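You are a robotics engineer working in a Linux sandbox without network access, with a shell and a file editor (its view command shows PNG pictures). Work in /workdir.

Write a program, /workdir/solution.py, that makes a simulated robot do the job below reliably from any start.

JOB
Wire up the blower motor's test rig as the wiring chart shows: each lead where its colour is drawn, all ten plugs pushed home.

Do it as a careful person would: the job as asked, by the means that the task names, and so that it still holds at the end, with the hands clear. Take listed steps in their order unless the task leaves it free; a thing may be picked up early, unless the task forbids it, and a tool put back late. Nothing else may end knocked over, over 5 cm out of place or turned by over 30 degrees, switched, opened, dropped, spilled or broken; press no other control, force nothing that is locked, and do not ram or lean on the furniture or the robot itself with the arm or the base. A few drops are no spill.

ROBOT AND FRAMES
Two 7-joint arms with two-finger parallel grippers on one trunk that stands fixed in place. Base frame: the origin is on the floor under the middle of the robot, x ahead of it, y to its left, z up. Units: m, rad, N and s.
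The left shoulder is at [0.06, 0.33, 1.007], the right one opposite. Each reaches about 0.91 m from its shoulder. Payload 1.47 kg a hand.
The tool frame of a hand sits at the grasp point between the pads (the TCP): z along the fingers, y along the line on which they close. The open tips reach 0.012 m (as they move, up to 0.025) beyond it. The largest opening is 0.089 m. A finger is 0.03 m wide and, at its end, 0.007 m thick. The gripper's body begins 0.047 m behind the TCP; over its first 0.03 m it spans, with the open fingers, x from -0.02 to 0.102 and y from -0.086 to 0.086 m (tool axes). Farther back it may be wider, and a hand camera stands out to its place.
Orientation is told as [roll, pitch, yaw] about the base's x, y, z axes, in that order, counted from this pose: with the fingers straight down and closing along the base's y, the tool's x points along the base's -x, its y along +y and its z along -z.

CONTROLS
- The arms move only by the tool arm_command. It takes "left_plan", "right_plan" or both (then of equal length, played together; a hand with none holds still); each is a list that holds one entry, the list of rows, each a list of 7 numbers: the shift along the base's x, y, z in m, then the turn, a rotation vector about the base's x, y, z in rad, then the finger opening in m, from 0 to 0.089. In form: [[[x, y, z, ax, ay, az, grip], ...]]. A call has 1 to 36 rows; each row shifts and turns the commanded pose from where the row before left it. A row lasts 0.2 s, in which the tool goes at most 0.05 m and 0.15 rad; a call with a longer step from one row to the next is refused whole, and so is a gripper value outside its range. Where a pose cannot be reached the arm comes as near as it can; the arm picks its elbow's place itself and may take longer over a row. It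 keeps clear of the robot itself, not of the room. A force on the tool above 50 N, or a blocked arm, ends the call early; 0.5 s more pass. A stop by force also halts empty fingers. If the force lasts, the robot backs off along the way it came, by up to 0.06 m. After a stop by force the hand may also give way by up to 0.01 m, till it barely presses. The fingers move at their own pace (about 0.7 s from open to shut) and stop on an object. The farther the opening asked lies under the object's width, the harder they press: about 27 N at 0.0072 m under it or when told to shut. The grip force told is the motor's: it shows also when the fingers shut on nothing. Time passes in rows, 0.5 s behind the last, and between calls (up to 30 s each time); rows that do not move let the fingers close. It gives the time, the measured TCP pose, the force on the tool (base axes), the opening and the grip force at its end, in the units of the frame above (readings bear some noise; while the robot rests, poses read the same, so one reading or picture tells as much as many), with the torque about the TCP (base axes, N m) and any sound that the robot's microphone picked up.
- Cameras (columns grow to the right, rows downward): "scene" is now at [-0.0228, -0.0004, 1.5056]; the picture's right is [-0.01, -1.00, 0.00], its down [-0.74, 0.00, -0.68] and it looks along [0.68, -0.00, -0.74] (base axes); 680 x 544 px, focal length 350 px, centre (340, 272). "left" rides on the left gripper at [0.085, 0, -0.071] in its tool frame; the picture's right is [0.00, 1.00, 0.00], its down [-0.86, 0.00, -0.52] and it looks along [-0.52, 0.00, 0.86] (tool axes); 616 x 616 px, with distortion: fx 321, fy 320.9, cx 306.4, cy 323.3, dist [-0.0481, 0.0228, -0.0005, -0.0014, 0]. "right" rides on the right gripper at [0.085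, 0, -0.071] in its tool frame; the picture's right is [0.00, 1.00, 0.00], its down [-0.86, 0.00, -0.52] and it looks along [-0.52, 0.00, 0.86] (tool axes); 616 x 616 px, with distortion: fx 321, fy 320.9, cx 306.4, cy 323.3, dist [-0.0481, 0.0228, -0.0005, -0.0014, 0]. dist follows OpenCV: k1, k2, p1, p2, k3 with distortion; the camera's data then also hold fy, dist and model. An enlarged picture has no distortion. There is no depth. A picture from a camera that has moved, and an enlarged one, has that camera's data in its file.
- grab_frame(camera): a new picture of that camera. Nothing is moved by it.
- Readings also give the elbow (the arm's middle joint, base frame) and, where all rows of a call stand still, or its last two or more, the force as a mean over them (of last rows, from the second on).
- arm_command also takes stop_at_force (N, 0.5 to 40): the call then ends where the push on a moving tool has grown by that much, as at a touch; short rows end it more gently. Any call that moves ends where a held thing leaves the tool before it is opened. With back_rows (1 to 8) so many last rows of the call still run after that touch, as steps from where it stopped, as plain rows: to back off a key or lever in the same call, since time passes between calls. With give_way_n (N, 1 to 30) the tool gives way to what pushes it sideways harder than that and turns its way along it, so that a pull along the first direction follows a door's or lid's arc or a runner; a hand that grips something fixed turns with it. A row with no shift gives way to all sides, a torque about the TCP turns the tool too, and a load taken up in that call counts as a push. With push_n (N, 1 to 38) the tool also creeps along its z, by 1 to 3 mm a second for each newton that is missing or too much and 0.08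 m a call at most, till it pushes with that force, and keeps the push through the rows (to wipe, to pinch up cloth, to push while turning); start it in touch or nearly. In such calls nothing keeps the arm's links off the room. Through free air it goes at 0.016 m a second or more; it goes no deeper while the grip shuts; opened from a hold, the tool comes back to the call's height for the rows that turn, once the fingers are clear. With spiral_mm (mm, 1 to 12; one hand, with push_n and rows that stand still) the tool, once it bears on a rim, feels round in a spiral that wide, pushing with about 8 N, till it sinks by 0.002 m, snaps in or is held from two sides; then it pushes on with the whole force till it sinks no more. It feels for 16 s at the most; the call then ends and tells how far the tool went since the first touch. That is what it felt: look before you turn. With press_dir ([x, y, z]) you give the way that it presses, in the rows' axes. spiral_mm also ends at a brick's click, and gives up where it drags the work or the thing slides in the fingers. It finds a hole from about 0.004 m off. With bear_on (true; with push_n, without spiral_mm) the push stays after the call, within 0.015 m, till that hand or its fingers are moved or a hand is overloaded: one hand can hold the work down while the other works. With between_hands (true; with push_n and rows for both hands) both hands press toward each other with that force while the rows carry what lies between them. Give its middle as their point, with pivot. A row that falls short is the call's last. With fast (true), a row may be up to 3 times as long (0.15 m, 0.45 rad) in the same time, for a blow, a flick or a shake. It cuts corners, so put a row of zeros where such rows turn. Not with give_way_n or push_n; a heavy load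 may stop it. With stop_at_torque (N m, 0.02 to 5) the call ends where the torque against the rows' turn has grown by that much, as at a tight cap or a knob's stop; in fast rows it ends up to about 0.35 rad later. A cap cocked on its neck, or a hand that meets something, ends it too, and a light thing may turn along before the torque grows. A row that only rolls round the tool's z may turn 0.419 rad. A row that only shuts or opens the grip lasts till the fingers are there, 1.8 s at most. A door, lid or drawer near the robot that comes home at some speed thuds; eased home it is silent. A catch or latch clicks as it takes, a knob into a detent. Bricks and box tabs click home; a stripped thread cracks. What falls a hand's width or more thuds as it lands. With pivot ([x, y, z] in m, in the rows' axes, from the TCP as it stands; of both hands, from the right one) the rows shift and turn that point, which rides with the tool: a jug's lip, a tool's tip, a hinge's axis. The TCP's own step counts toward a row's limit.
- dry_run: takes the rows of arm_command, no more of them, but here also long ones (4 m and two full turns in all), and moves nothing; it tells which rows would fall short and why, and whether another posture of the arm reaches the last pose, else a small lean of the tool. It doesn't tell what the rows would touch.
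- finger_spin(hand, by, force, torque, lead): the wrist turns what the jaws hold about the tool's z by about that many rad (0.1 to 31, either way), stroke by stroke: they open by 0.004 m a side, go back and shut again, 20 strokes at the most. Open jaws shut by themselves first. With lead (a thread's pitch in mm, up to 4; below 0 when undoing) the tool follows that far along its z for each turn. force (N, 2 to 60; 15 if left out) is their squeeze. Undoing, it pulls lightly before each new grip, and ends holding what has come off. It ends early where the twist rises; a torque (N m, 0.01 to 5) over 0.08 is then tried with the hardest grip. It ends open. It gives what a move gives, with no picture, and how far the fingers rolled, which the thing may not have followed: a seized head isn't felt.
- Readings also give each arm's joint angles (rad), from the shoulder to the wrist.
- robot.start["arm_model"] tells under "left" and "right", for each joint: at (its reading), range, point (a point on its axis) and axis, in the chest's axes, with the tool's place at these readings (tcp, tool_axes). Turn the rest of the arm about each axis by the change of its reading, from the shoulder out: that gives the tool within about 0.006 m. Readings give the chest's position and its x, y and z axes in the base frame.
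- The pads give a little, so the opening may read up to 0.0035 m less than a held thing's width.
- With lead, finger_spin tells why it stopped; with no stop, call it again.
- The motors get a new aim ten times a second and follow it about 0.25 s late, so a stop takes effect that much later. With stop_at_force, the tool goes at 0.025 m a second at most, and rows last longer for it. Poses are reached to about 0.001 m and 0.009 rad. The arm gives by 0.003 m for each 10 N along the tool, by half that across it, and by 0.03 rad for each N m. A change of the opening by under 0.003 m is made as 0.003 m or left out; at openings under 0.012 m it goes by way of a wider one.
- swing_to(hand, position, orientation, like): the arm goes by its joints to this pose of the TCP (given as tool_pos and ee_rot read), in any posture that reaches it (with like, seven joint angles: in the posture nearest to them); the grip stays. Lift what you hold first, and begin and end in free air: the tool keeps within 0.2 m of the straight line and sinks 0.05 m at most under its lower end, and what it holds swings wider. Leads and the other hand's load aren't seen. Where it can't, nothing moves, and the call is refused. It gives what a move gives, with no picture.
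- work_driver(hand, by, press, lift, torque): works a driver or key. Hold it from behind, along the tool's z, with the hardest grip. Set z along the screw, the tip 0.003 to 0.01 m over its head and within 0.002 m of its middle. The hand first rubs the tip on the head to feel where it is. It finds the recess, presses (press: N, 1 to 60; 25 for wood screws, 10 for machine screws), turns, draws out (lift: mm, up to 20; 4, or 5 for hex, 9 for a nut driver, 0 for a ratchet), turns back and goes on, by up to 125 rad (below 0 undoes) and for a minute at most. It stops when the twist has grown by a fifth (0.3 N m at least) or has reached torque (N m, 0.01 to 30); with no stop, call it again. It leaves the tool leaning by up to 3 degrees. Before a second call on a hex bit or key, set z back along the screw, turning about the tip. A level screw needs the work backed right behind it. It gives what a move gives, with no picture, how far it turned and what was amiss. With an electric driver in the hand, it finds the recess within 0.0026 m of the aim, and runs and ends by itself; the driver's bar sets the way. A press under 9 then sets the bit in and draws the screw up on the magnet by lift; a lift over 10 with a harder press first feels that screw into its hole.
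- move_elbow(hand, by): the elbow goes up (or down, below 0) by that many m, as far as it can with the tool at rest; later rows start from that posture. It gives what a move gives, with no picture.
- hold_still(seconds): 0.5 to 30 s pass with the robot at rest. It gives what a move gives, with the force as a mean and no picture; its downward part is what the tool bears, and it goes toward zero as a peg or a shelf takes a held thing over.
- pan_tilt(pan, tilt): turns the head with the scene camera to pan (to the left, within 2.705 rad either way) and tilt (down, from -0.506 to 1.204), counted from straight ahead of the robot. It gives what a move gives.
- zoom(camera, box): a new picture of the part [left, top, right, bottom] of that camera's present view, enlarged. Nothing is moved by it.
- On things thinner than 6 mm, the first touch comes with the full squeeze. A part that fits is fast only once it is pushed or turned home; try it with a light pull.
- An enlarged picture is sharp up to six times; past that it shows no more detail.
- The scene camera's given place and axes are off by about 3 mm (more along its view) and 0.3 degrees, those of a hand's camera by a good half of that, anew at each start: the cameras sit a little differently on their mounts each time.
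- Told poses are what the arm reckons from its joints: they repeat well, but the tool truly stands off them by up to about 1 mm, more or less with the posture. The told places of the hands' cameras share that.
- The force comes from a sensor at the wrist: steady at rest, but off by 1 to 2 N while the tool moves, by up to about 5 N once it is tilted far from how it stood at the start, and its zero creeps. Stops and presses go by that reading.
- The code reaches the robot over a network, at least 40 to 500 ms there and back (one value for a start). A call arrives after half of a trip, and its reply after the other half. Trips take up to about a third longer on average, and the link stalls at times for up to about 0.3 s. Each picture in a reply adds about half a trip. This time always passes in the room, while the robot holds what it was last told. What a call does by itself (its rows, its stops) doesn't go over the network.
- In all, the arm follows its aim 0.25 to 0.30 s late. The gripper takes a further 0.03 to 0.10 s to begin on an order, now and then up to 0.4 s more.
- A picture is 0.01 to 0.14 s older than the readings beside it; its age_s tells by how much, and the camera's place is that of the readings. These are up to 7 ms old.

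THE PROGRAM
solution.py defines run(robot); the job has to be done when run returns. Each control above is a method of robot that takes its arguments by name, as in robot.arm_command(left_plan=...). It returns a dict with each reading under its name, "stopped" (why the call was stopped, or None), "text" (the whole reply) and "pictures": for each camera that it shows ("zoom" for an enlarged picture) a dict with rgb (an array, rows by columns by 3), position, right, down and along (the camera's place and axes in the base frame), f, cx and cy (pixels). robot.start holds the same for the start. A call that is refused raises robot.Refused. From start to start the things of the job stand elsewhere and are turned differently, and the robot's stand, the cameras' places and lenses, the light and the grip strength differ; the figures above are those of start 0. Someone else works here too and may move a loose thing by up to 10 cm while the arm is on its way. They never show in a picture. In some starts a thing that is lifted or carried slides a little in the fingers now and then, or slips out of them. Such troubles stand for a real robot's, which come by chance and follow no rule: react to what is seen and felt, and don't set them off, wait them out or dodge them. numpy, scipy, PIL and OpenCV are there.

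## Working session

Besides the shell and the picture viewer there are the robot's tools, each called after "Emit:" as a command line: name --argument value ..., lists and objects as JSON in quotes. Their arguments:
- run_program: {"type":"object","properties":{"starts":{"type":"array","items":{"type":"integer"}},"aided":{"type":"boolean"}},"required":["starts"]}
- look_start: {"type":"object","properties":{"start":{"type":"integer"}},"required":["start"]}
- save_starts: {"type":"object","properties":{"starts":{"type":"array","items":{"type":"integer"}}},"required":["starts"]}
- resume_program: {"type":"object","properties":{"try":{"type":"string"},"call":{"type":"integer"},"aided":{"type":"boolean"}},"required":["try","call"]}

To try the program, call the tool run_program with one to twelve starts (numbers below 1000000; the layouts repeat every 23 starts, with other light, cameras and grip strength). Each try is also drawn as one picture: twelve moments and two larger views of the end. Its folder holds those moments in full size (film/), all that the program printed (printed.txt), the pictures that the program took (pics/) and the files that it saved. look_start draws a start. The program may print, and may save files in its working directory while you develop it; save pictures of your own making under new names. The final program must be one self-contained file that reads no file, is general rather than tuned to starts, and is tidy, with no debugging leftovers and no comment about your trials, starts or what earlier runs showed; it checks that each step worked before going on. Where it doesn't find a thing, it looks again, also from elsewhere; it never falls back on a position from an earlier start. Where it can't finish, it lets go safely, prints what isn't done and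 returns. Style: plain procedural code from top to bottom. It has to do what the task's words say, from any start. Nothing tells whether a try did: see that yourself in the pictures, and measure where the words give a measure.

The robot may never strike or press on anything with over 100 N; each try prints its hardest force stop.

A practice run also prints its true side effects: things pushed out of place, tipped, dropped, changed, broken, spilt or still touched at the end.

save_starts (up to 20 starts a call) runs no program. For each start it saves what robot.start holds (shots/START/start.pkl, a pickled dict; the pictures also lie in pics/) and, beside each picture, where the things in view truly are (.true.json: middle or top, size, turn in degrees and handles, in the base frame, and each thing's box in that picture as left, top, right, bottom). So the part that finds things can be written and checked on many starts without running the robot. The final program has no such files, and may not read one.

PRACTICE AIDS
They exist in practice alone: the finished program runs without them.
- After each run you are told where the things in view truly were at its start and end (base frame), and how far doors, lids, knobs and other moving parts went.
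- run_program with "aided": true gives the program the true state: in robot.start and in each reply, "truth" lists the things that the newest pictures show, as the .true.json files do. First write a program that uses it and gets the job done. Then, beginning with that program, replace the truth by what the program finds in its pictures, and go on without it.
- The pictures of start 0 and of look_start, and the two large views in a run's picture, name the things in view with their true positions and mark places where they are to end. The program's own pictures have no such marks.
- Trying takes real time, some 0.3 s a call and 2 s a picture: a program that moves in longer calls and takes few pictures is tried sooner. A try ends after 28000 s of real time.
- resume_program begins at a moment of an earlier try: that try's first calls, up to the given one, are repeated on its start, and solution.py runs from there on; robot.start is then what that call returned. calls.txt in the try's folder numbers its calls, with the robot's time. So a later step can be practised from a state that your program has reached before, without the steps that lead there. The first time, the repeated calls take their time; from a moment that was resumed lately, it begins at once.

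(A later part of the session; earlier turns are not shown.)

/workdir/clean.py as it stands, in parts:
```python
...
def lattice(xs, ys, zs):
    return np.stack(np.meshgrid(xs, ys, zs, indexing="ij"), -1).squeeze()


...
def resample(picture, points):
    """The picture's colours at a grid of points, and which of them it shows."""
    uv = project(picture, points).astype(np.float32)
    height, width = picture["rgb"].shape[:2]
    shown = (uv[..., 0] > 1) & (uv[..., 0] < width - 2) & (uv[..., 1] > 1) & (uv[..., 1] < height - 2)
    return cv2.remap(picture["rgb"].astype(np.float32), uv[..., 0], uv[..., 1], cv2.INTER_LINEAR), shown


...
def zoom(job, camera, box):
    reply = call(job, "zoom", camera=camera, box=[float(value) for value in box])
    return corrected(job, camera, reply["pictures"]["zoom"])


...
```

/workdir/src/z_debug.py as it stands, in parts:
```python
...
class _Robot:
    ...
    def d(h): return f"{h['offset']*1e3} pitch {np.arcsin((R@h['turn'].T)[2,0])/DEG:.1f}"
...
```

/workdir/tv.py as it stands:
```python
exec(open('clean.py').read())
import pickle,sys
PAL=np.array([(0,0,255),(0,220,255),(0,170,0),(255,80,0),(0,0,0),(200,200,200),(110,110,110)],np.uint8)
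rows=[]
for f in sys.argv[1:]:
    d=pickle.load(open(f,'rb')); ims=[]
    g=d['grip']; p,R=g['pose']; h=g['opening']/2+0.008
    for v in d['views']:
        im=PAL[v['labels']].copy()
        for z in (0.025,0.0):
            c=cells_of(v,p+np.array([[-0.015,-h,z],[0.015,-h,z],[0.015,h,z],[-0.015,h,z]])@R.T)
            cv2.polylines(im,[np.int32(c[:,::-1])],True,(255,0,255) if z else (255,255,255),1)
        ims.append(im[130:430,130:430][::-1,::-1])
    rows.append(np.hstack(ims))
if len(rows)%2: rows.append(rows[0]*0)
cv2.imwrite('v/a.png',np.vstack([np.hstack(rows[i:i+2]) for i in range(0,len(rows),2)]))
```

Emit:
run_program --starts '[0,1,22,4,5,15]' --aided true

```text
start 0: the program ran to its end; ended at 806 s after 535 calls; force stops 0; side effects: none; picture: runs/014_start0/film.png
truly, at the start (base frame, m): green test lead middle [0.66, 0.305, 0.723]; green plug middle [0.671, 0.488, 0.726], turned -4.0 degrees; green plug middle [0.647, 0.122, 0.726], turned 176.0 degrees; red test lead middle [0.563, -0.138, 0.723]; red plug middle [0.522, 0.041, 0.726], turned 13.0 degrees; red plug middle [0.604, -0.316, 0.726], turned -167.0 degrees; blue test lead middle [0.639, 0.173, 0.723]; blue plug middle [0.678, 0.352, 0.726], turned -17.0 degrees; blue plug middle [0.612, -0.009, 0.726], turned 173.0 degrees; black test lead middle [0.57, -0.241, 0.723]; black plug middle [0.548, -0.059, 0.726], turned 6.0 degrees; black plug middle [0.593, -0.423, 0.726], turned -173.0 degrees; yellow test lead middle [0.572, 0.251, 0.723]; yellow plug middle [0.555, 0.434, 0.726], turned 5.0 degrees; yellow plug middle [0.589, 0.069, 0.726], turned -175.0 degrees
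truly, at the end (base frame, m): green test lead middle [0.648, 0.136, 0.723]; green plug middle [0.661, 0.319, 0.726], turned -3.0 degrees; green plug middle [0.623, -0.045, 0.726], turned 171.0 degrees; red test lead middle [0.586, 0.244, 0.749]; red plug middle [0.683, 0.307, 0.765], turned -90.0 degrees; red plug middle [0.683, 0.172, 0.765], turned -90.0 degrees; blue test lead middle [0.607, -0.172, 0.735]; blue plug middle [0.643, -0.001, 0.726], turned -13.0 degrees; blue plug middle [0.683, -0.287, 0.765], turned -90.0 degrees; black test lead middle [0.627, 0.01, 0.746]; black plug middle [0.683, 0.118, 0.765], turned -63.0 degrees; black plug middle [0.683, -0.098, 0.765], turned -90.0 degrees; yellow test lead middle [0.6, 0.146, 0.751]; yellow plug middle [0.683, 0.253, 0.765], turned -90.0 degrees; yellow plug middle [0.683, 0.037, 0.765], turned -90.0 degrees
Not done: green plug in socket 6, blue plug in socket 8, green plug in socket 9
blu9 red0 red2FAIL red2 notake cableFAIL notake cableFAIL notake cableFAIL notake cableFAIL yel4 shift yel1 bla6 shift bla3 1270s

start 1: the program ran to its end; ended at 795 s after 590 calls; force stops 1, the hardest at 50 N; side effects: none; picture: runs/014_start1/film.png
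truly, at the start (base frame, m): green test lead middle [0.533, 0.137, 0.723]; green plug middle [0.541, 0.321, 0.726], turned -3.0 degrees; green plug middle [0.524, -0.046, 0.726], turned 177.0 degrees; red test lead middle [0.666, -0.325, 0.723]; red plug middle [0.639, -0.143, 0.726], turned 9.0 degrees; red plug middle [0.694, -0.506, 0.726], turned -172.0 degrees; blue test lead middle [0.576, 0.128, 0.723]; blue plug middle [0.577, 0.311, 0.726], turned -1.0 degrees; blue plug middle [0.574, -0.056, 0.726], turned 179.0 degrees; black test lead middle [0.589, -0.334, 0.723]; black plug middle [0.586, -0.15, 0.726], turned 1.0 degrees; black plug middle [0.592, -0.517, 0.726], turned -179.0 degrees; yellow test lead middle [0.648, 0.228, 0.723]; yellow plug middle [0.634, 0.411, 0.726], turned 4.0 degrees; yellow plug middle [0.662, 0.045, 0.726], turned -176.0 degrees
truly, at the end (base frame, m): green test lead middle [0.605, -0.212, 0.763]; green plug middle [0.683, -0.333, 0.765], turned -90.0 degrees; red test lead middle [0.587, 0.144, 0.745]; red plug middle [0.683, 0.207, 0.765], turned -90.0 degrees; red plug middle [0.683, 0.072, 0.765], turned -90.0 degrees; blue test lead middle [0.585, -0.315, 0.758]; blue plug middle [0.683, -0.252, 0.765], turned -90.0 degrees; blue plug middle [0.683, -0.387, 0.765], turned -90.0 degrees; black test lead middle [0.599, -0.087, 0.753]; black plug middle [0.683, 0.018, 0.765], turned -90.0 degrees; black plug middle [0.683, -0.198, 0.765], turned -90.0 degrees; yellow test lead middle [0.601, 0.048, 0.75]; yellow plug middle [0.683, -0.063, 0.765], turned -89.0 degrees
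All ten plugs are home.
blu9 blu7 shift red0 red2 gre8 gre5 notake shiftFAIL yel1 missed yel4 notake bla3FAIL notake bla3FAIL notake shiftFAIL cable notake shiftFAIL bla3 bla6FAIL bla6 1342s

start 22: the program ran to its end; ended at 1045 s after 750 calls; force stops 0; side effects: none; picture: runs/014_start22/film.png
truly, at the start (base frame, m): green test lead middle [0.589, 0.465, 0.723]; green plug middle [0.526, 0.637, 0.726], turned 19.0 degrees; green plug middle [0.676, 0.304, 0.726], turned -146.0 degrees; red test lead middle [0.634, -0.169, 0.723]; red plug middle [0.654, 0.014, 0.726], turned -6.0 degrees; red plug middle [0.617, -0.351, 0.726], turned 177.0 degrees; blue test lead middle [0.56, 0.352, 0.723]; blue plug middle [0.538, 0.534, 0.726], turned 7.0 degrees; blue plug middle [0.582, 0.17, 0.726], turned -173.0 degrees; black test lead middle [0.598, -0.1, 0.723]; black plug middle [0.552, 0.078, 0.726], turned 14.0 degrees; black plug middle [0.645, -0.277, 0.726], turned -163.0 degrees; yellow test lead middle [0.622, 0.379, 0.724]; yellow plug middle [0.596, 0.56, 0.726], turned 9.0 degrees; yellow plug middle [0.657, 0.199, 0.726], turned -168.0 degrees
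truly, at the end (base frame, m): green test lead middle [0.62, -0.03, 0.762]; green plug middle [0.683, 0.083, 0.765], turned -90.0 degrees; green plug middle [0.683, -0.133, 0.765], turned -90.0 degrees; red test lead middle [0.577, 0.3, 0.735]; red plug middle [0.682, 0.407, 0.765], turned -90.0 degrees; red plug middle [0.589, 0.13, 0.726], turned -155.0 degrees; blue test lead middle [0.586, -0.114, 0.747]; blue plug middle [0.683, -0.052, 0.765], turned -90.0 degrees; black test lead middle [0.591, 0.111, 0.736]; black plug middle [0.683, 0.218, 0.765], turned -90.0 degrees; black plug middle [0.61, -0.062, 0.726], turned -160.0 degrees; yellow test lead middle [0.599, 0.248, 0.749]; yellow plug middle [0.682, 0.353, 0.765], turned -90.0 degrees; yellow plug middle [0.683, 0.137, 0.765], turned -90.0 degrees
Not done: red plug in socket 3, black plug in socket 7
shift blu9 notake blu7FAIL notake blu7FAIL notake shiftFAIL cable missed missed missed blu7 shift red0 notake shiftFAIL notake shiftFAIL notake shiftFAIL missed gre5 missed gre8FAIL gre8 notake yel4FAIL cable missed missed missed missed yel1 yel4 lost lost notake shiftFAIL cable bla3 lost lost 1725s

start 4: the program ran to its end; ended at 797 s after 589 calls; force stops 0; side effects: none; picture: runs/014_start4/film.png
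truly, at the start (base frame, m): green test lead middle [0.622, 0.035, 0.723]; green plug middle [0.636, 0.218, 0.726], turned -4.0 degrees; green plug middle [0.607, -0.148, 0.726], turned 175.0 degrees; red test lead middle [0.64, -0.22, 0.724]; red plug middle [0.663, -0.039, 0.726], turned -10.0 degrees; red plug middle [0.61, -0.401, 0.726], turned 169.0 degrees; blue test lead middle [0.616, 0.207, 0.723]; blue plug middle [0.666, 0.383, 0.726], turned -16.0 degrees; blue plug middle [0.565, 0.031, 0.726], turned 164.0 degrees; black test lead middle [0.64, -0.344, 0.723]; black plug middle [0.667, -0.164, 0.726], turned -18.0 degrees; black plug middle [0.629, -0.526, 0.726], turned 175.0 degrees; yellow test lead middle [0.68, 0.255, 0.723]; yellow plug middle [0.719, 0.435, 0.726], turned -10.0 degrees; yellow plug middle [0.659, 0.073, 0.726], turned -180.0 degrees
truly, at the end (base frame, m): green test lead middle [0.601, -0.221, 0.749]; green plug middle [0.683, -0.117, 0.765], turned -90.0 degrees; green plug middle [0.683, -0.333, 0.765], turned -90.0 degrees; red test lead middle [0.591, -0.241, 0.727]; red plug middle [0.673, -0.081, 0.726], turned -34.0 degrees; red plug middle [0.56, -0.42, 0.726], turned 179.0 degrees; blue test lead middle [0.588, -0.311, 0.742]; blue plug middle [0.683, -0.252, 0.765], turned -90.0 degrees; blue plug middle [0.683, -0.387, 0.765], turned -90.0 degrees; black test lead middle [0.584, -0.083, 0.748]; black plug middle [0.683, 0.018, 0.765], turned -90.0 degrees; black plug middle [0.596, -0.255, 0.726], turned -169.0 degrees; yellow test lead middle [0.599, 0.05, 0.751]; yellow plug middle [0.683, 0.153, 0.765], turned -90.0 degrees; yellow plug middle [0.683, -0.063, 0.765], turned 26.0 degrees
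Not done: red plug in socket 1, red plug in socket 3, black plug in socket 7
blu9 blu7FAIL missed blu7FAIL shift blu7 notake shiftFAIL notake shiftFAIL notake shiftFAIL notake red2FAIL shift notake shiftFAIL notake shiftFAIL gre8 gre5 notake shiftFAIL notake shiftFAIL notake shiftFAIL missed yel1 yel4 bla3 1243s

start 5: the program ran to its end; ended at 788 s after 640 calls; force stops 0; side effects: none; picture: runs/014_start5/film.png
truly, at the start (base frame, m): green test lead middle [0.631, 0.136, 0.723]; green plug middle [0.63, 0.32, 0.726], turned 0.0 degrees; green plug middle [0.633, -0.047, 0.726], turned -180.0 degrees; red test lead middle [0.608, -0.296, 0.723]; red plug middle [0.646, -0.116, 0.726], turned -10.0 degrees; red plug middle [0.576, -0.477, 0.726], turned 176.0 degrees; blue test lead middle [0.599, 0.31, 0.723]; blue plug middle [0.606, 0.493, 0.726], turned -2.0 degrees; blue plug middle [0.595, 0.127, 0.726], turned 178.0 degrees; black test lead middle [0.594, -0.303, 0.724]; black plug middle [0.551, -0.128, 0.726], turned 3.0 degrees; black plug middle [0.656, -0.475, 0.726], turned -163.0 degrees; yellow test lead middle [0.583, 0.21, 0.724]; yellow plug middle [0.625, 0.387, 0.726], turned -14.0 degrees; yellow plug middle [0.541, 0.031, 0.726], turned 166.0 degrees
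truly, at the end (base frame, m): green test lead middle [0.602, -0.112, 0.755]; green plug middle [0.682, -0.017, 0.765], turned -90.0 degrees; green plug middle [0.683, -0.233, 0.765], turned -90.0 degrees; red test lead middle [0.585, 0.244, 0.752]; red plug middle [0.683, 0.307, 0.765], turned -90.0 degrees; red plug middle [0.683, 0.172, 0.765], turned -90.0 degrees; blue test lead middle [0.601, -0.155, 0.742]; blue plug middle [0.547, 0.017, 0.726], turned 33.0 degrees; blue plug middle [0.682, -0.287, 0.765], turned -91.0 degrees; black test lead middle [0.597, -0.071, 0.737]; black plug middle [0.504, -0.048, 0.726], turned 118.0 degrees; black plug middle [0.683, -0.098, 0.765], turned -90.0 degrees; yellow test lead middle [0.602, 0.131, 0.734]; yellow plug middle [0.683, 0.253, 0.765], turned -90.0 degrees; yellow plug middle [0.533, -0.021, 0.727], turned 120.0 degrees
Not done: black plug in socket 4, yellow plug in socket 5, blue plug in socket 8
shift blu9 shift red0 missed red2 gre8 cable notake gre5FAIL notake shiftFAIL notake shiftFAIL cable gre5 yel1 shift shiftFAIL shiftFAIL shiftFAIL cableFAIL bla6 notake bla3FAIL notake bla3FAIL 1429s

start 15: the program ran to its end; ended at 837 s after 563 calls; force stops 1, the hardest at 50 N; side effects: none; picture: runs/014_start15/film.png
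truly, at the start (base frame, m): green test lead middle [0.632, 0.14, 0.723]; green plug middle [0.653, 0.322, 0.726], turned -7.0 degrees; green plug middle [0.612, -0.042, 0.726], turned 174.0 degrees; red test lead middle [0.63, -0.291, 0.723]; red plug middle [0.659, -0.11, 0.726], turned -9.0 degrees; red plug middle [0.603, -0.472, 0.726], turned 171.0 degrees; blue test lead middle [0.544, 0.217, 0.723]; blue plug middle [0.564, 0.4, 0.726], turned -6.0 degrees; blue plug middle [0.523, 0.035, 0.726], turned 173.0 degrees; black test lead middle [0.558, -0.271, 0.723]; black plug middle [0.576, -0.088, 0.726], turned -6.0 degrees; black plug middle [0.54, -0.453, 0.726], turned 174.0 degrees; yellow test lead middle [0.652, 0.253, 0.723]; yellow plug middle [0.64, 0.436, 0.726], turned 4.0 degrees; yellow plug middle [0.665, 0.07, 0.726], turned -176.0 degrees
truly, at the end (base frame, m): green test lead middle [0.629, 0.14, 0.724]; green plug middle [0.652, 0.321, 0.726], turned -12.0 degrees; green plug middle [0.612, -0.042, 0.726], turned 172.0 degrees; red test lead middle [0.597, 0.249, 0.751]; red plug middle [0.683, 0.307, 0.765], turned 26.0 degrees; red plug middle [0.683, 0.172, 0.765], turned -90.0 degrees; blue test lead middle [0.586, -0.214, 0.748]; blue plug middle [0.683, -0.152, 0.765], turned -90.0 degrees; blue plug middle [0.683, -0.287, 0.765], turned -90.0 degrees; black test lead middle [0.6, 0.013, 0.75]; black plug middle [0.683, 0.118, 0.765], turned -90.0 degrees; black plug middle [0.683, -0.098, 0.765], turned -90.0 degrees; yellow test lead middle [0.627, 0.228, 0.737]; yellow plug middle [0.683, 0.253, 0.765], turned -90.0 degrees; yellow plug middle [0.677, 0.089, 0.726], turned -143.0 degrees
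Not done: yellow plug in socket 5, green plug in socket 6, green plug in socket 9
blu9 blu7 notake shiftFAIL notake shiftFAIL notake shiftFAIL notake cableFAIL red2 red0 notake gre8FAIL notake gre8FAIL notake shiftFAIL notake cableFAIL notake shiftFAIL yel1 notake shiftFAIL lost lost lost cable bla3 bla6 1278s
```

```bash
cd /workdir; cat > t18.py <<'EOF'
import sys,glob,re
for f in sorted(glob.glob(sys.argv[1]+'/log.txt')):
    L=open(f).read().split('\n'); print(f)
    for i,l in enumerate(L):
        if 'take False' in l:
            j=i
            while not ('_grip' in L[j] and 'None' not in L[j][:45]): j-=1
            k=j
            while 'refined' not in L[k] and '== find' not in L[k]: k-=1
            g=re.sub(r' +',' ',L[j]); g=re.sub(r'\[ ?[\d.]+ (c\d+)\] (s...)\w+',r'\1 \2',g); g=re.sub(r'off.*','',g)
            mid=' '.join(re.sub(r' +',' ',re.sub(r'.*(at \[[^\]]*\]).*aim (\[[^\]]*\]).*',r'\1',x)) for x in L[j+1:i] if 'move short' in x)
            F=' '.join(re.findall(r'\), (\[[^\]]*\])',' '.join(L[j+1:i])))
            print(' ',g,'|',mid[:50],F[:22],l[l.index('gap'):])
EOF
python3 t18.py 'runs/014_*' | cut -c1-190
```

```text
runs/014_start0/log.txt
  c262 shif True right out [636.4 35.5 747.8] rpy [ 8. 0. -90.] op 24 fl 1  | at [634. 35.4 767.5] [-0.8, 0.4, -0.1] gap None
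  c287 shif True right out [636.1 35.2 747.8] rpy [ 8. 0. -90.] op 24 fl 1  | at [633.6 35.3 759.6] [-1.7, 0.8, 0.0] gap None
  c313 shif True right out [636.4 35.3 747.8] rpy [ 8. 0. -90.] op 24 fl 1  | at [633.7 35.6 758.2] [-3.6, -0.1, 1.5] gap None
  c330 shif True right out [636.2 35.2 747.8] rpy [ 8. 0. -89.9] op 24 fl 1  | at [633.4 35.4 766.9] [-1.6, -0.1, -0.8] gap None
runs/014_start1/log.txt
  c285 shif right out [649.7 46.8 751.7] rpy [ 27. 0. -85.3] op 20 fl 1  |   gap 0.0
  c400 seat 3 left out [598.4 -38.5 748.5] rpy [ -0. -10. 68.3] op 20 fl 1  | at [599.8 -40. 755.8] [1.3, -1.4, 2.9] gap None
  c417 seat 3 left out [595.7 -46.6 748.5] rpy [ 0. -10. 72.7] op 20 fl 1  | at [596.2 -48. 754.2] [1.2, -1.2, 2.5] gap 0.0
  c435 shif left out [591. -52.3 748.1] rpy [-0. -7.8 76.5] op 20 fl 1  | at [591.9 -53.4 753.5] [0.9, -0.8, 2.0] gap 0.0
  c481 shif right out [ 580.9 -369.6 746.7] rpy [ 0. 0. -63.9] op 20 fl 1  | at [ 582.7 -370.2 753.3] [2.3, -1.0, 1.9] gap None
runs/014_start15/log.txt
  c128 shif left out [ 649. -121.5 750.1] rpy [-19. 0. 80.3] op 20 fl 1  | at [ 645.8 -120.7 759.7] [-0.6, 0.2, -0.3] gap None
  c146 shif left out [ 649.3 -121.3 750.1] rpy [-19. 0. 80.1] op 20 fl 1  | at [ 646.1 -120.4 760.7] [-1.4, 0.2, -0.5] gap None
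  c164 shif left out [ 649.3 -121.6 750.1] rpy [-19. 0. 81.] op 20 fl 1  | at [ 645.9 -121.8 758.3] [-1.0, 0.2, -0.5] gap None
  c182 shif True right out [ 631.5 -213.8 747.8] rpy [ 8. 0. -107.6] op 14 fl 1  |   gap 0.0
  c283 seat 8 right out [614.9 -23.3 752.1] rpy [ 0. -5. -96.7] op 20 fl 6  | at [615.3 -22.3 757.8] [0.9, 0.2, 0.8] gap None
  c300 seat 8 right out [614.9 -23.5 752.1] rpy [ 0. -5. -96.4] op 20 fl 6  | at [615.3 -23. 757.7] [0.7, 0.0, 1.0] gap None
  c317 shif right out [615.1 -20.9 750.9] rpy [ 0. 0. -96.2] op 20 fl 6  | at [615.6 -20.6 757.3] [0.6, 0.3, 0.4] gap None
  c335 shif True right out [624.2 46.5 747.8] rpy [ 8. 0. -105.8] op 14 fl 1  |   gap 0.0008
  c353 shif right out [652.4 81.2 751.4] rpy [ 27. 0. -86.2] op 20 fl 1  |  [1.0, 0.2, -0.7] gap 0.0
  c412 shif right out [656.3 108.2 751.4] rpy [ 27. -0. -83.7] op 20 fl 1  | at [655. 109. 753.1] [-0.8, 0.7, -0.7] gap 0.0
runs/014_start22/log.txt
  c103 seat 7 left out [570.8 80.8 748.4] rpy [ 0. -10. 97.6] op 20 fl 1  | at [571.1 78.8 759.2] [-0.7, 1.1, 0.7] gap None
  c120 seat 7 left out [570.8 80.8 748.4] rpy [ 0. -10. 97.4] op 20 fl 1  | at [571.6 78.7 759.1] [-0.9, 0.8, 0.6] gap None
  c137 shif left out [569.6 88.6 746.2] rpy [ 0. 0. 97.2] op 20 fl 1  | at [570. 88.9 757.1] [-0.6, -0.1, 0.5] gap None
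  c301 shif left out [651.7 311.8 751.2] rpy [ 27. 0. -56.2] op 20 fl 1  |   gap 0.0
  c319 shif left out [651.8 311.8 751.2] rpy [ 27. 0. -55.3] op 20 fl 1  |   gap 0.0
  c337 shif left out [651.8 312.3 751.2] rpy [ 27. 0. -56.8] op 20 fl 1  |   gap 0.0
  c485 seat 4 left in [586.5 149.2 753.6] rpy [ 0. -13.8 -112. ] op 25 fl 6  |   gap 0.0032
  c655 shif left out [543.7 135.1 746.2] rpy [ 0. 0. 126.9] op 20 fl 1  | at [544.1 134.9 757. ] [0.0, -0.1, 0.5] gap None
runs/014_start4/log.txt
  c196 shif left out [649.1 -38.3 751.1] rpy [-27. 0. 81.] op 20 fl 1  |   gap 0.0
  c214 shif left out [650.8 -49.8 751.1] rpy [-27. 0. 81.5] op 20 fl 1  |   gap 0.0
  c232 shif left out [649.2 -49.5 751.1] rpy [-27. 0. 83.3] op 20 fl 1  |   gap 0.0
  c252 seat 2 right out [ 612.2 -380.5 750.4] rpy [ 8.1 -9.9 -103.1] op 20 fl 1  | at [ 613.2 -378.1 760.4] [-0.1, 0.7, 4.2] gap None
  c289 shif left out [649.2 -88.1 751.1] rpy [-27. 0. 73.4] op 20 fl 1  |   gap 0.0
  c307 shif left out [648.2 -87.4 751.1] rpy [-27. 0. 73.] op 20 fl 1  |   gap 0.0
  c409 shif right out [651.8 85.1 750.3] rpy [ 19. 0. -89.7] op 20 fl 1  | at [648.1 85.1 764. ] [-0.4, 0.3, 1.4] gap None
  c426 shif right out [651.7 84.7 750.3] rpy [ 19. 0. -89.7] op 20 fl 1  | at [646.9 84.3 763.2] [-0.6, -0.1, 1.3] gap None
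  c443 shif right out [651.9 84.7 750.3] rpy [ 19. 0. -90.3] op 20 fl 1  | at [648.1 85.2 764. ] [-0.1, -0.3, 1.0] gap None
runs/014_start5/log.txt
  c270 seat 5 left out [537. 16.5 750.9] rpy [ 8.1 -9.9 79.8] op 20 fl 1  | at [538.5 15.1 758.7] [0.0, -0.1, 0.8] gap None
  c287 shif left out [536.8 35.7 751.1] rpy [ 0. 0. 81.8] op 20 fl 6  | at [536.3 35.6 757.2] [-0.1, -0.1, 0.7] gap None
  c305 shif left out [532.7 9.2 748.5] rpy [ 0. 0. 81.] op 20 fl 1  | at [534. 9.3 757.1] [-0.1, 0.1, 1.0] gap None
  c616 seat 3 right out [524.3 -37.1 748.1] rpy [ 0. -10. -143.3] op 25 fl 1  | at [525.6 -36.2 758.7] [0.3, 0.2, 0.8] gap None
  c633 seat 3 right out [524.7 -37.3 748.1] rpy [ 0. -10. -142.] op 25 fl 1  | at [526.2 -35.8 758.9] [0.3, 0.5, 0.4] gap None
```

```bash
cd /workdir; for k in "22 c103" "22 c137" "22 c655" "15 c283" "15 c317" "5 c270" "5 c287" "5 c616" "1 c400" "4 c252" "15 c128" "4 c409"; do set -- $k; grep -B3 " $2\] s" runs/014_start$1/log.txt | grep refined | tail -1 | cut -c1-150; done; ls runs/014_start22/views_01[0-3]* runs/014_start15/views_02[78]* runs/014_start5/views_0[26][16]* runs/014_start1/views_039*
```

```text
[ 156.2 c102] refined blue [569.4  91.6 726.2] yaw 98 pitch 0 seen 0.97 bare 0.00 cov 0.00 ERR [0.4 0.  0.2] 1 0
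[ 195.5 c136] refined blue [569.2  91.6 726.2] yaw 97 pitch 0 seen 0.97 bare 0.00 cov 0.00 ERR [0.2 0.1 0.2] 0 0
[ 911.6 c654] refined black [548.5 128.7 726.2] yaw 127 pitch 0 seen 0.99 bare 0.03 cov 0.00 ERR [0.5 0.6 0.2] 1 0
[ 445.7 c282] refined green [613.8 -32.5 726.4] yaw -97 pitch 0 seen 1.00 bare 0.01 cov 0.00 ERR [1.  1.1 0.4] -1 0
[ 494.9 c316] refined green [613.8 -32.9 726.4] yaw -96 pitch 0 seen 1.00 bare 0.00 cov 0.00 ERR [0.9 0.7 0.4] -0 0
[ 412.6 c269] refined green [535.8  27.5 730.4] yaw 81 pitch 0 seen 1.00 bare 0.01 cov 0.00 ERR [ 1.1 -2.2  1.9] 0 10
[ 434.2 c286] refined green [535.7  27.7 729.8] yaw 82 pitch 0 seen 0.99 bare 0.01 cov 0.00 ERR [ 1.  -2.   1.4] 1 10
[ 755.6 c615] refined black [514.9 -42.6 725.9] yaw -153 pitch 0 seen 0.97 bare 0.03 cov 0.01 ERR [ 3.3  0.7 -0.1] 1 0
[ 560.6 c399] refined black [602.4 -28.4 726.3] yaw 68 pitch 0 seen 0.92 bare 0.05 cov 0.05 ERR [-1.1 -5.6  0.3] 2 0
[ 343.5 c251] refined red [ 613.2 -392.3  726.1] yaw -102 pitch 0 seen 0.87 bare 0.04 cov 0.12 ERR [1.6 0.3 0.1] -1 0
[ 210.3 c127] refined red [ 657.7 -120.   725.9] yaw 80 pitch 0 seen 0.96 bare 0.02 cov 0.02 ERR [ 0.1 -1.6 -0.1] -1 0
[ 547.0 c408] refined yellow [660.1  82.2 726.1] yaw -90 pitch 0 seen 1.00 bare 0.00 cov 0.00 ERR [1.1 0.7 0.1] 0 0
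runs/014_start1/views_0399.pkl
runs/014_start15/views_0282.pkl
runs/014_start22/views_0102.pkl
runs/014_start22/views_0119.pkl
runs/014_start22/views_0136.pkl
runs/014_start5/views_0269.pkl
runs/014_start5/views_0615.pkl
```

```bash
cd /workdir; python3 tv.py runs/014_start22/views_0102.pkl runs/014_start22/views_0654.pkl runs/014_start15/views_0282.pkl runs/014_start5/views_0269.pkl runs/014_start5/views_0615.pkl runs/014_start1/views_0399.pkl runs/014_start4/views_0251.pkl runs/014_start15/views_0127.pkl; python3 -c "
import cv2; a=cv2.imread('v/a.png'); cv2.imwrite('v/a.png',cv2.resize(a,None,fx=0.8,fy=0.8,interpolation=cv2.INTER_AREA))"; ls runs/014_start22/pics | head -5; ls runs/014_start22/pics | wc -l; sed -n '98,108p' runs/014_start22/calls.txt | cut -c1-250
```

```text
000_left.json
000_left.png
000_right.json
000_right.png
000_scene.json
390
98 152.3 s grab_frame
99 154.3 s arm_command
100 154.4 s grab_frame
101 156.2 s arm_command
102 156.3 s grab_frame
103 156.9 s dry_run
104 157.8 s arm_command
105 160.6 s arm_command
106 161.8 s arm_command
107 162.7 s arm_command
108 163.5 s arm_command
```

View /workdir/v/a.png

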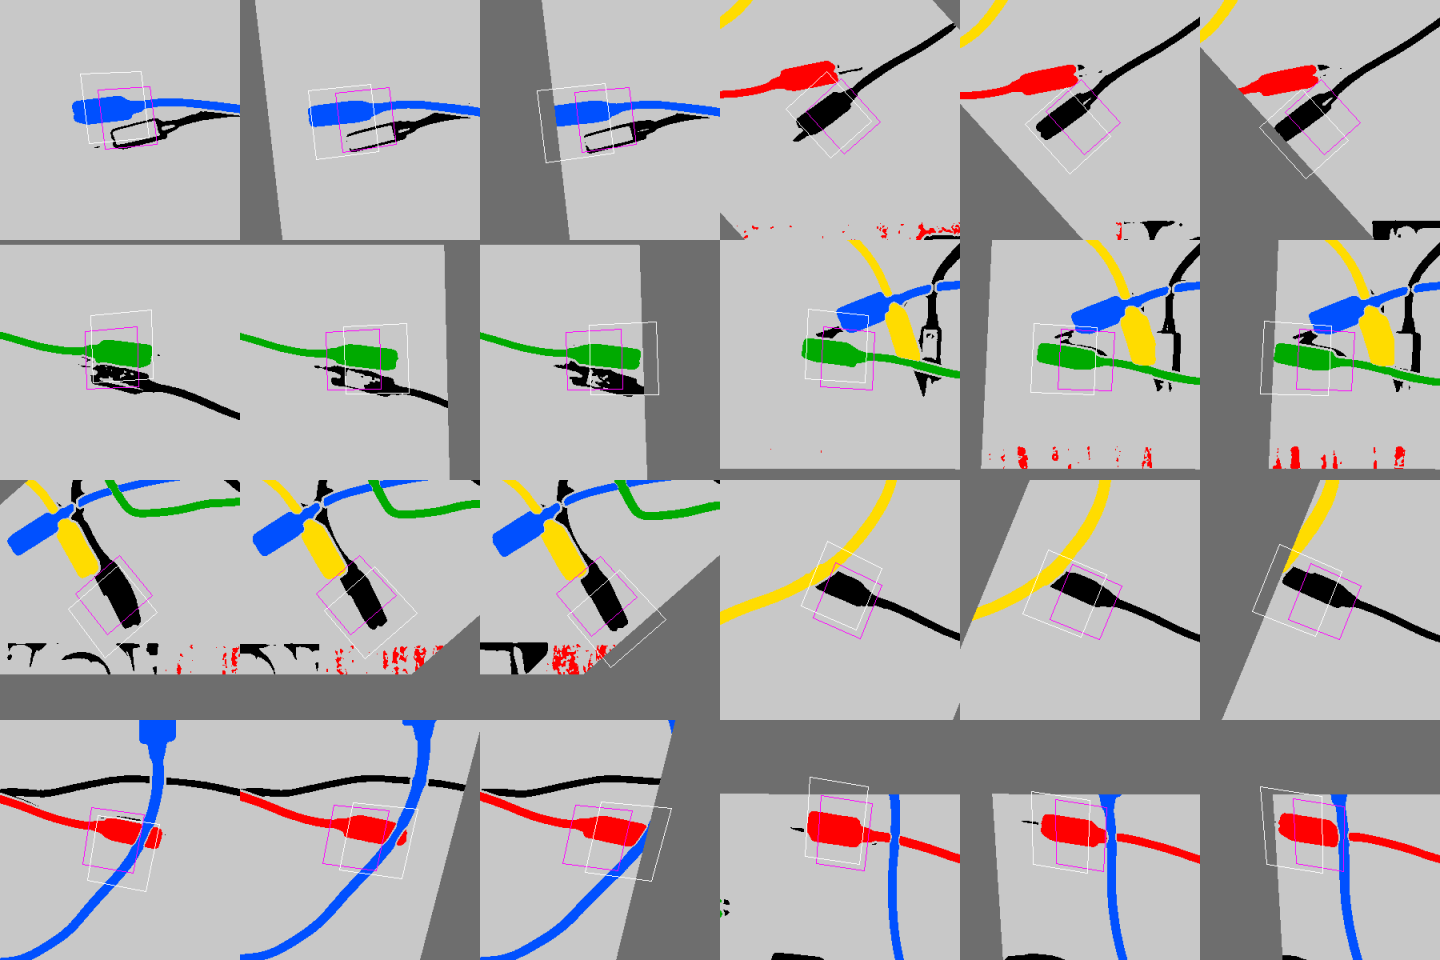

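```bash
cd /workdir; ls runs/014_start1/pics | tail -32 | tr '\n' ' '; cat > t19.py <<'EOF'
# last head views of a run, laid flat: python3 t19.py run [index from end ...]
exec(open('clean.py').read())
import pickle,glob,sys,json,os
from PIL import Image
def load(f):
    d=json.load(open(f[:-4]+'.json')); p={k:(np.array(v) if isinstance(v,list) else v) for k,v in d.items()}
    p['rgb']=np.array(Image.open(f).convert('RGB')); return p
if __name__=='__main__':
    f=sorted(glob.glob(sys.argv[1]+'/pics/*zoom*.png'))[-1]; print(f,json.load(open(f[:-4]+'.json')))
EOF
python3 t19.py runs/014_start1
```

```text
575_zoom.json 575_zoom.png 576_zoom.json 576_zoom.png 579_right.json 579_right.png 581_right.json 581_right.png 583_right.json 583_right.png 590_zoom.json 590_zoom.png 592_zoom.json 592_zoom.png 594_zoom.json 594_zoom.png 602_zoom.json 602_zoom.png 603_zoom.json 603_zoom.png 606_right.json 606_right.png 608_right.json 608_right.png 610_right.json 610_right.png 617_zoom.json 617_zoom.png 619_zoom.json 619_zoom.png 621_zoom.json 621_zoom.png runs/014_start1/pics/621_zoom.png {'position': [0.5268, -0.1981, 0.8703], 'right': [-0.0022, 1.0, 0.0004], 'down': [0.7584, 0.0013, 0.6517], 'along': [0.6517, 0.0018, -0.7584], 'f': 1481.8, 'cx': 309.1, 'cy': -8.1, 'age_s': 0.017}
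```

```bash
cd /workdir; cat > t19.py <<'EOF'
# head views of a run, laid flat: python3 t19.py run:i,j,k run2:...   (indices into the list of bench views)
exec(open('clean.py').read())
import pickle,glob,sys,json,os
from PIL import Image
def load(f):
    d=json.load(open(f[:-4]+'.json')); p={k:(np.array(v) if isinstance(v,list) else v) for k,v in d.items()}
    p['rgb']=np.array(Image.open(f).convert('RGB')); return p
def head_pairs(run):
    fs=sorted(glob.glob(run+'/pics/*zoom.png'),key=lambda f:int(os.path.basename(f).split('_')[0]))
    fs=[f for f in fs if json.load(open(f[:-4]+'.json'))['position'][2]>1.3]
    n=lambda f:int(os.path.basename(f).split('_')[0]); out=[]; i=0
    while i<len(fs)-1:
        if n(fs[i+1])==n(fs[i])+1: out.append((fs[i],fs[i+1])); i+=2
        else: i+=1
    return out
def flat(pair,cell=0.0015):
    pts=lattice(np.arange(0.76,0.46,-cell),np.arange(0.62,-0.58,-cell),[0.72])
    (a,sa),(b,sb)=(resample(load(f),pts) for f in pair)
    return np.where(sa[...,None],a,b).astype(np.uint8)[...,::-1].copy()
if __name__=='__main__':
    ims=[]
    for a in sys.argv[1:]:
        run,idx=a.split(':'); P=head_pairs('runs/'+run)
        for i in (map(int,idx.split(',')) if idx else range(2,len(P))):
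            im=flat(P[i]); cv2.putText(im,f"{run} #{i} p{os.path.basename(P[i][0]).split('_')[0]}",(5,15),0,0.5,(0,0,255),1); ims.append(im)
    if len(ims)%2: ims.append(ims[0]*0)
    cv2.imwrite('v/a.png',np.vstack([np.hstack(ims[i:i+2]) for i in range(0,len(ims),2)]))
EOF
python3 t19.py 014_start1:2,3,6,9,11,-1 014_start5:3,-8,-4,-1 014_start4:3,-1
```

```text
(no output)
```

View /workdir/v/a.png

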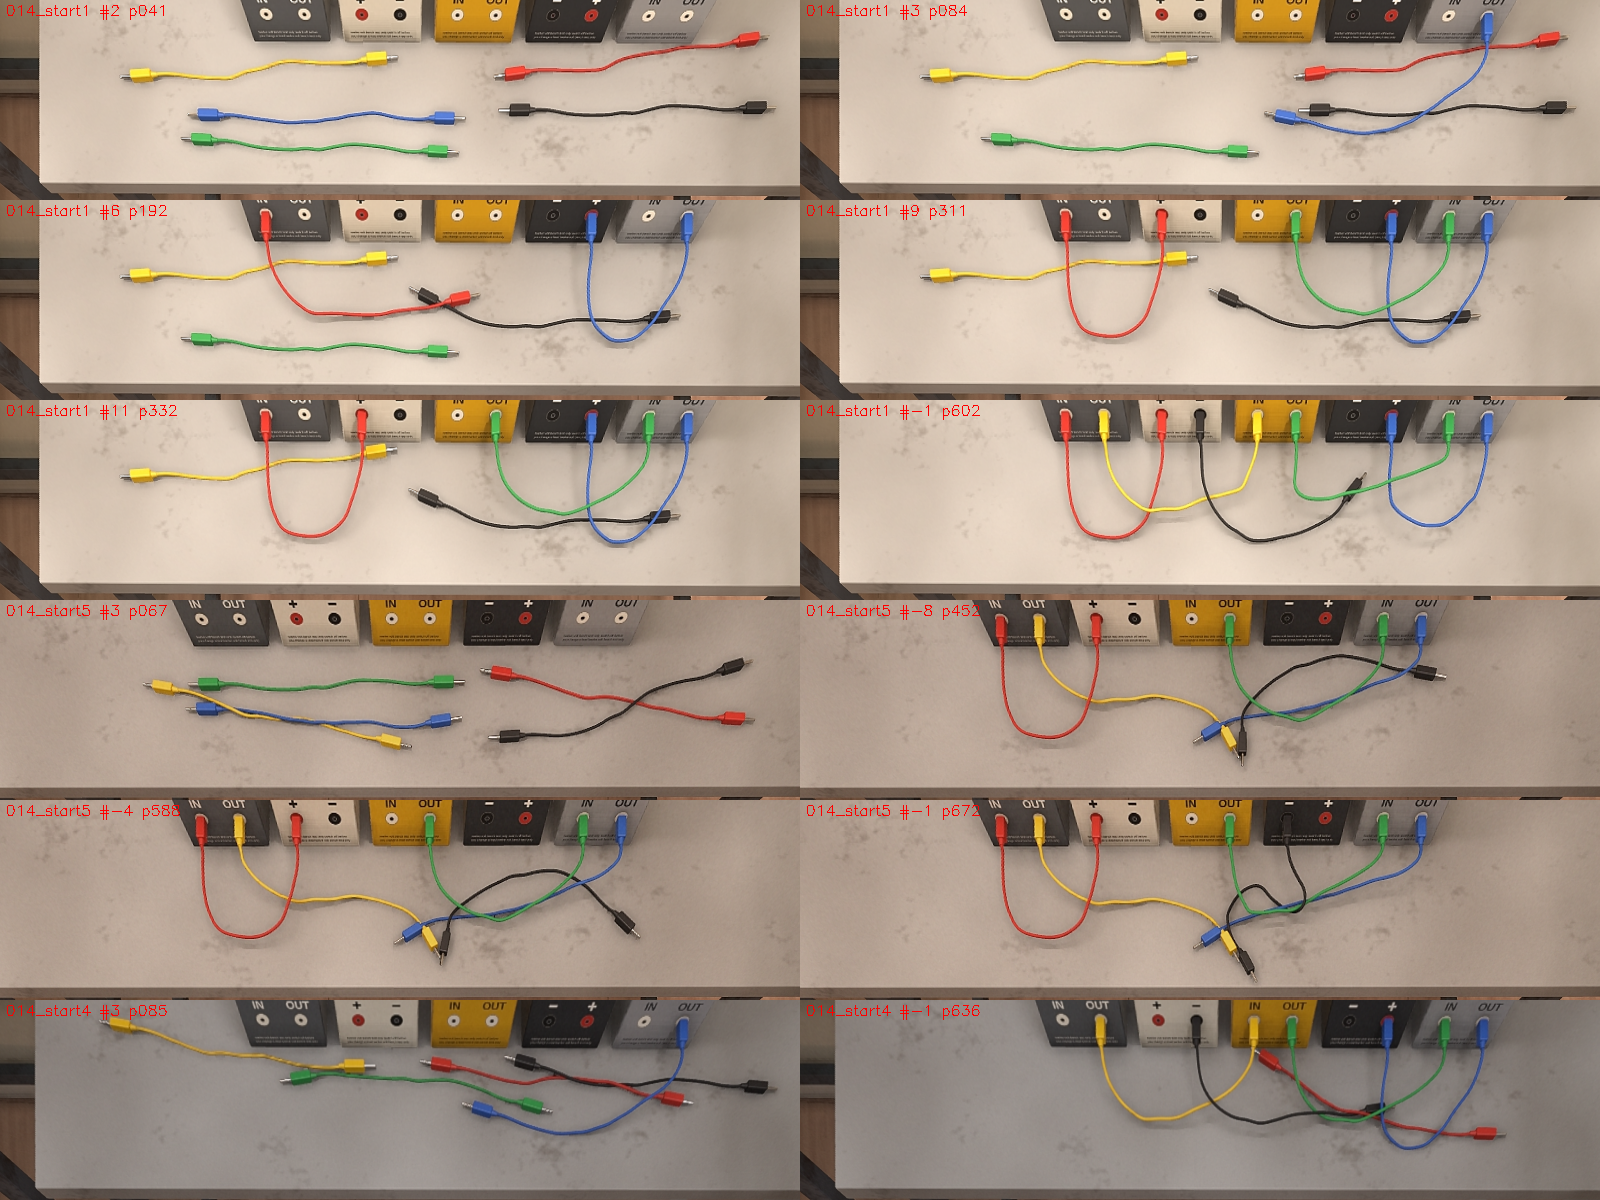

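```bash
cd /workdir; cat > t20.py <<'EOF'
# lines before an event: t20.py run pattern n [skip feed]
import sys,re,glob
for f in sorted(glob.glob('runs/'+sys.argv[1]+'/log.txt')):
    L=open(f).read().split('\n')
    for i,l in enumerate(L):
        if re.search(sys.argv[2],l) and not (len(sys.argv)>4 and re.search(sys.argv[4],'\n'.join(L[i-2:i]))):
            print('--',f[5:-8])
            for x in L[max(0,i-int(sys.argv[3])):i+1]:
                x=re.sub(r' +',' ',x); x=re.sub(r'^\[ ?[\d.]+ (c\d+)\]',r'\1',x); x=x.replace('arm_command ','').replace('array','').replace('the force on the tool changed by a','guard').replace(' hand)',')')
                if 'move short' in x: x=re.sub(r' \[[^\]]*\]$','',x)
                print(' ',x[:170])
EOF
python3 t20.py '014_*' 'EVENT [a-z]{3}\dFAIL' 6 'notake' | grep -v "    f "; grep -h "!" runs/014_*/log.txt | grep -v "changed by\|snap" | cut -c1-170
```

```text
-- 014_start0
  c197 refined red [578.9 28.6 726.2] yaw -73 pitch 0 seen 1.00 bare 0.00 cov 0.00 ERR [ 1.4 -0.5 0.2] 0 0
  c198 seating_grip 2 left out [575.8 37.3 751.9] rpy [ 0. -5. -62.6] op 25 fl 6 off [-6.9 26.4] roll -0 dry 0
  c202 take True gap 0.012
  c203 ! row 1 (left): the held thing left the tool; the None (([574.7, 38.8, 771.8]), [0.1, -0.3, -0.2], 0.0)
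  c203 move short left at [574.7 38.8 771.8] aim [575.4 38.8 772.2]
  c204 hold [-6.6 -0. 26.8] pitch -0.0 -> None true off [-5.4 1.2 46.4] pitch 0
  c206 EVENT red2FAIL
-- 014_start1
  c546 hold [-6.7 -0. 28.6] pitch -0.2 -> [-7.7 0.6 26.6] pitch -11.7 true off [-14.3 -1.8 32. ] pitch -7
  c548 hold [-6.7 -0. 28.6] pitch 11.7 -> None true off [-13.6 -1.8 32.5] pitch 5
  c549 ! row 1 (right): the force on the tool changed by None (([ 633.3, -198. , 789.1]), [-0.3, -0.9, 0.0], 0.0119)
  c549 move short right at [ 633.3 -198. 789.1] aim [ 636.6 -197.7 787.6]
  c551 ! row 1 (right): the force on the tool changed by None (([ 595.8, -197.7, 752.7]), [0.6, -0.6, 1.4], 0.0119)
  c551 move short right at [ 595.8 -197.7 752.7] aim [ 595.9 -198.3 751.7]
  c553 EVENT bla6FAIL
-- 014_start22
  c431 f [-3.1 -2.8 0.2] F [-13.4 1.7 1. ] T [0.18, 0.09, 0.12] true d14.9 p9 y-135 off[-21.2 6.6 27. ]
  c432 f [-2.8 -3.5 -0.2] F [-20. 5.1 2.8] T [0.25, 0.14, 0.25] true d14.9 p9 y-135 off[-21. 6.2 26.8]
  c432 feed missed
  c432 EVENT missed
  c433 move short left at [ 644.3 -133.5 781.8] aim [ 639. -133.8 782.1]
  c434 move short left at [ 607.6 -126.9 808.8] aim [ 602. -130.8 806.9]
  c438 EVENT gre8FAIL
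-- 014_start4
  c80 refined blue [ 592.7 -109. 726.1] yaw 74 pitch 0 seen 1.00 bare 0.00 cov 0.00 ERR [-1.8 -0.9 0.1] 1 0
  c81 seating_grip 7 right in [ 589.7 -119.5 748.3] rpy [ 0. -10. 73.7] op 20 fl 1 off [-6.9 23.8] roll 0 dry 0
  c85 take True gap 0.0119
  c87 hold [-7.3 0. 23.6] pitch -0.3 -> [-6.6 1.6 23.4] pitch -0.6 true off [-8.1 -0.3 24.3] pitch 0
  c89 hold [-7.3 0. 23.6] pitch 0.6 -> [-1.7 1.5 18.6] pitch -4.0 true off [-8.3 -0.1 23.5] pitch 1
  c91 hold [-7.3 0. 23.6] pitch 4.5 -> None true off [-8.1 0.3 23.4] pitch 5
  c95 EVENT blu7FAIL
-- 014_start4
  c124 f [ 1.1 -1. 0.2] F [-17.5 -3.3 3.9] T [-0.11, 0.25, -0.14] true d6.5 p4 y-1 off[-7.9 -0.6 26.2]
  c124 feed missed
  c124 EVENT missed
  c125 move short right at [ 649. -251.4 784.6] aim [ 639.8 -251.1 785.1]
  c126 ! row 1 (right): the force on the tool changed by None (([ 647.5, -251.2, 784.1]), [-4.5, -0.5, 0.5], 0.0119)
  c126 move short right at [ 647.5 -251.2 784.1] aim [ 602.8 -250.3 809.3]
  c130 EVENT blu7FAIL
[  54.0 c31]    ! arm_command row 19 (right hand): the force on the tool changed b None (array([ 540.8, -471.1,  744.7]), [0.2, -0.1, 0.2], 0.0116)
[ 349.6 c203]    ! arm_command row 1 (left hand): the held thing left the tool; the None (array([574.7,  38.8, 771.8]), [0.1, -0.3, -0.2], 0.0)
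[  47.2 c31]    ! arm_command row 14 (right hand): the force on the tool changed b None (array([ 548.2, -580.4,  745.7]), [0.4, 0.0, 0.5], 0.0115)
[ 733.7 c542]    ! arm_command row 1 (right hand): the force on the tool passed its None (array([ 561. , -234.6,  753.4]), [-0.4, 0.5, 1.8], 0.0119)
[  50.9 c31]    ! arm_command row 14 (right hand): the force on the tool changed b None (array([ 527.7, -125.9,  745.4]), [0.2, 0.1, 0.9], 0.0116)
[ 546.9 c358]    ! arm_command row 1 (right hand): the force on the tool passed its None (array([652. ,  83. , 754.8]), [1.0, 0.2, -0.7], 0.0)
[  49.7 c31]    ! arm_command row 14 (right hand): the force on the tool changed b None (array([ 557.1, -232.9,  745.2]), [-0.4, 0.1, 0.4], 0.0127)
[  46.7 c31]    ! arm_command row 13 (right hand): the force on the tool changed b None (array([ 549.2, -223.5,  745.1]), [-0.2, 0.3, 0.5], 0.0115)
[  47.6 c31]    ! arm_command row 15 (right hand): the force on the tool changed b None (array([ 532.8, -335.5,  744.9]), [0.0, -0.3, -0.1], 0.0128)
```

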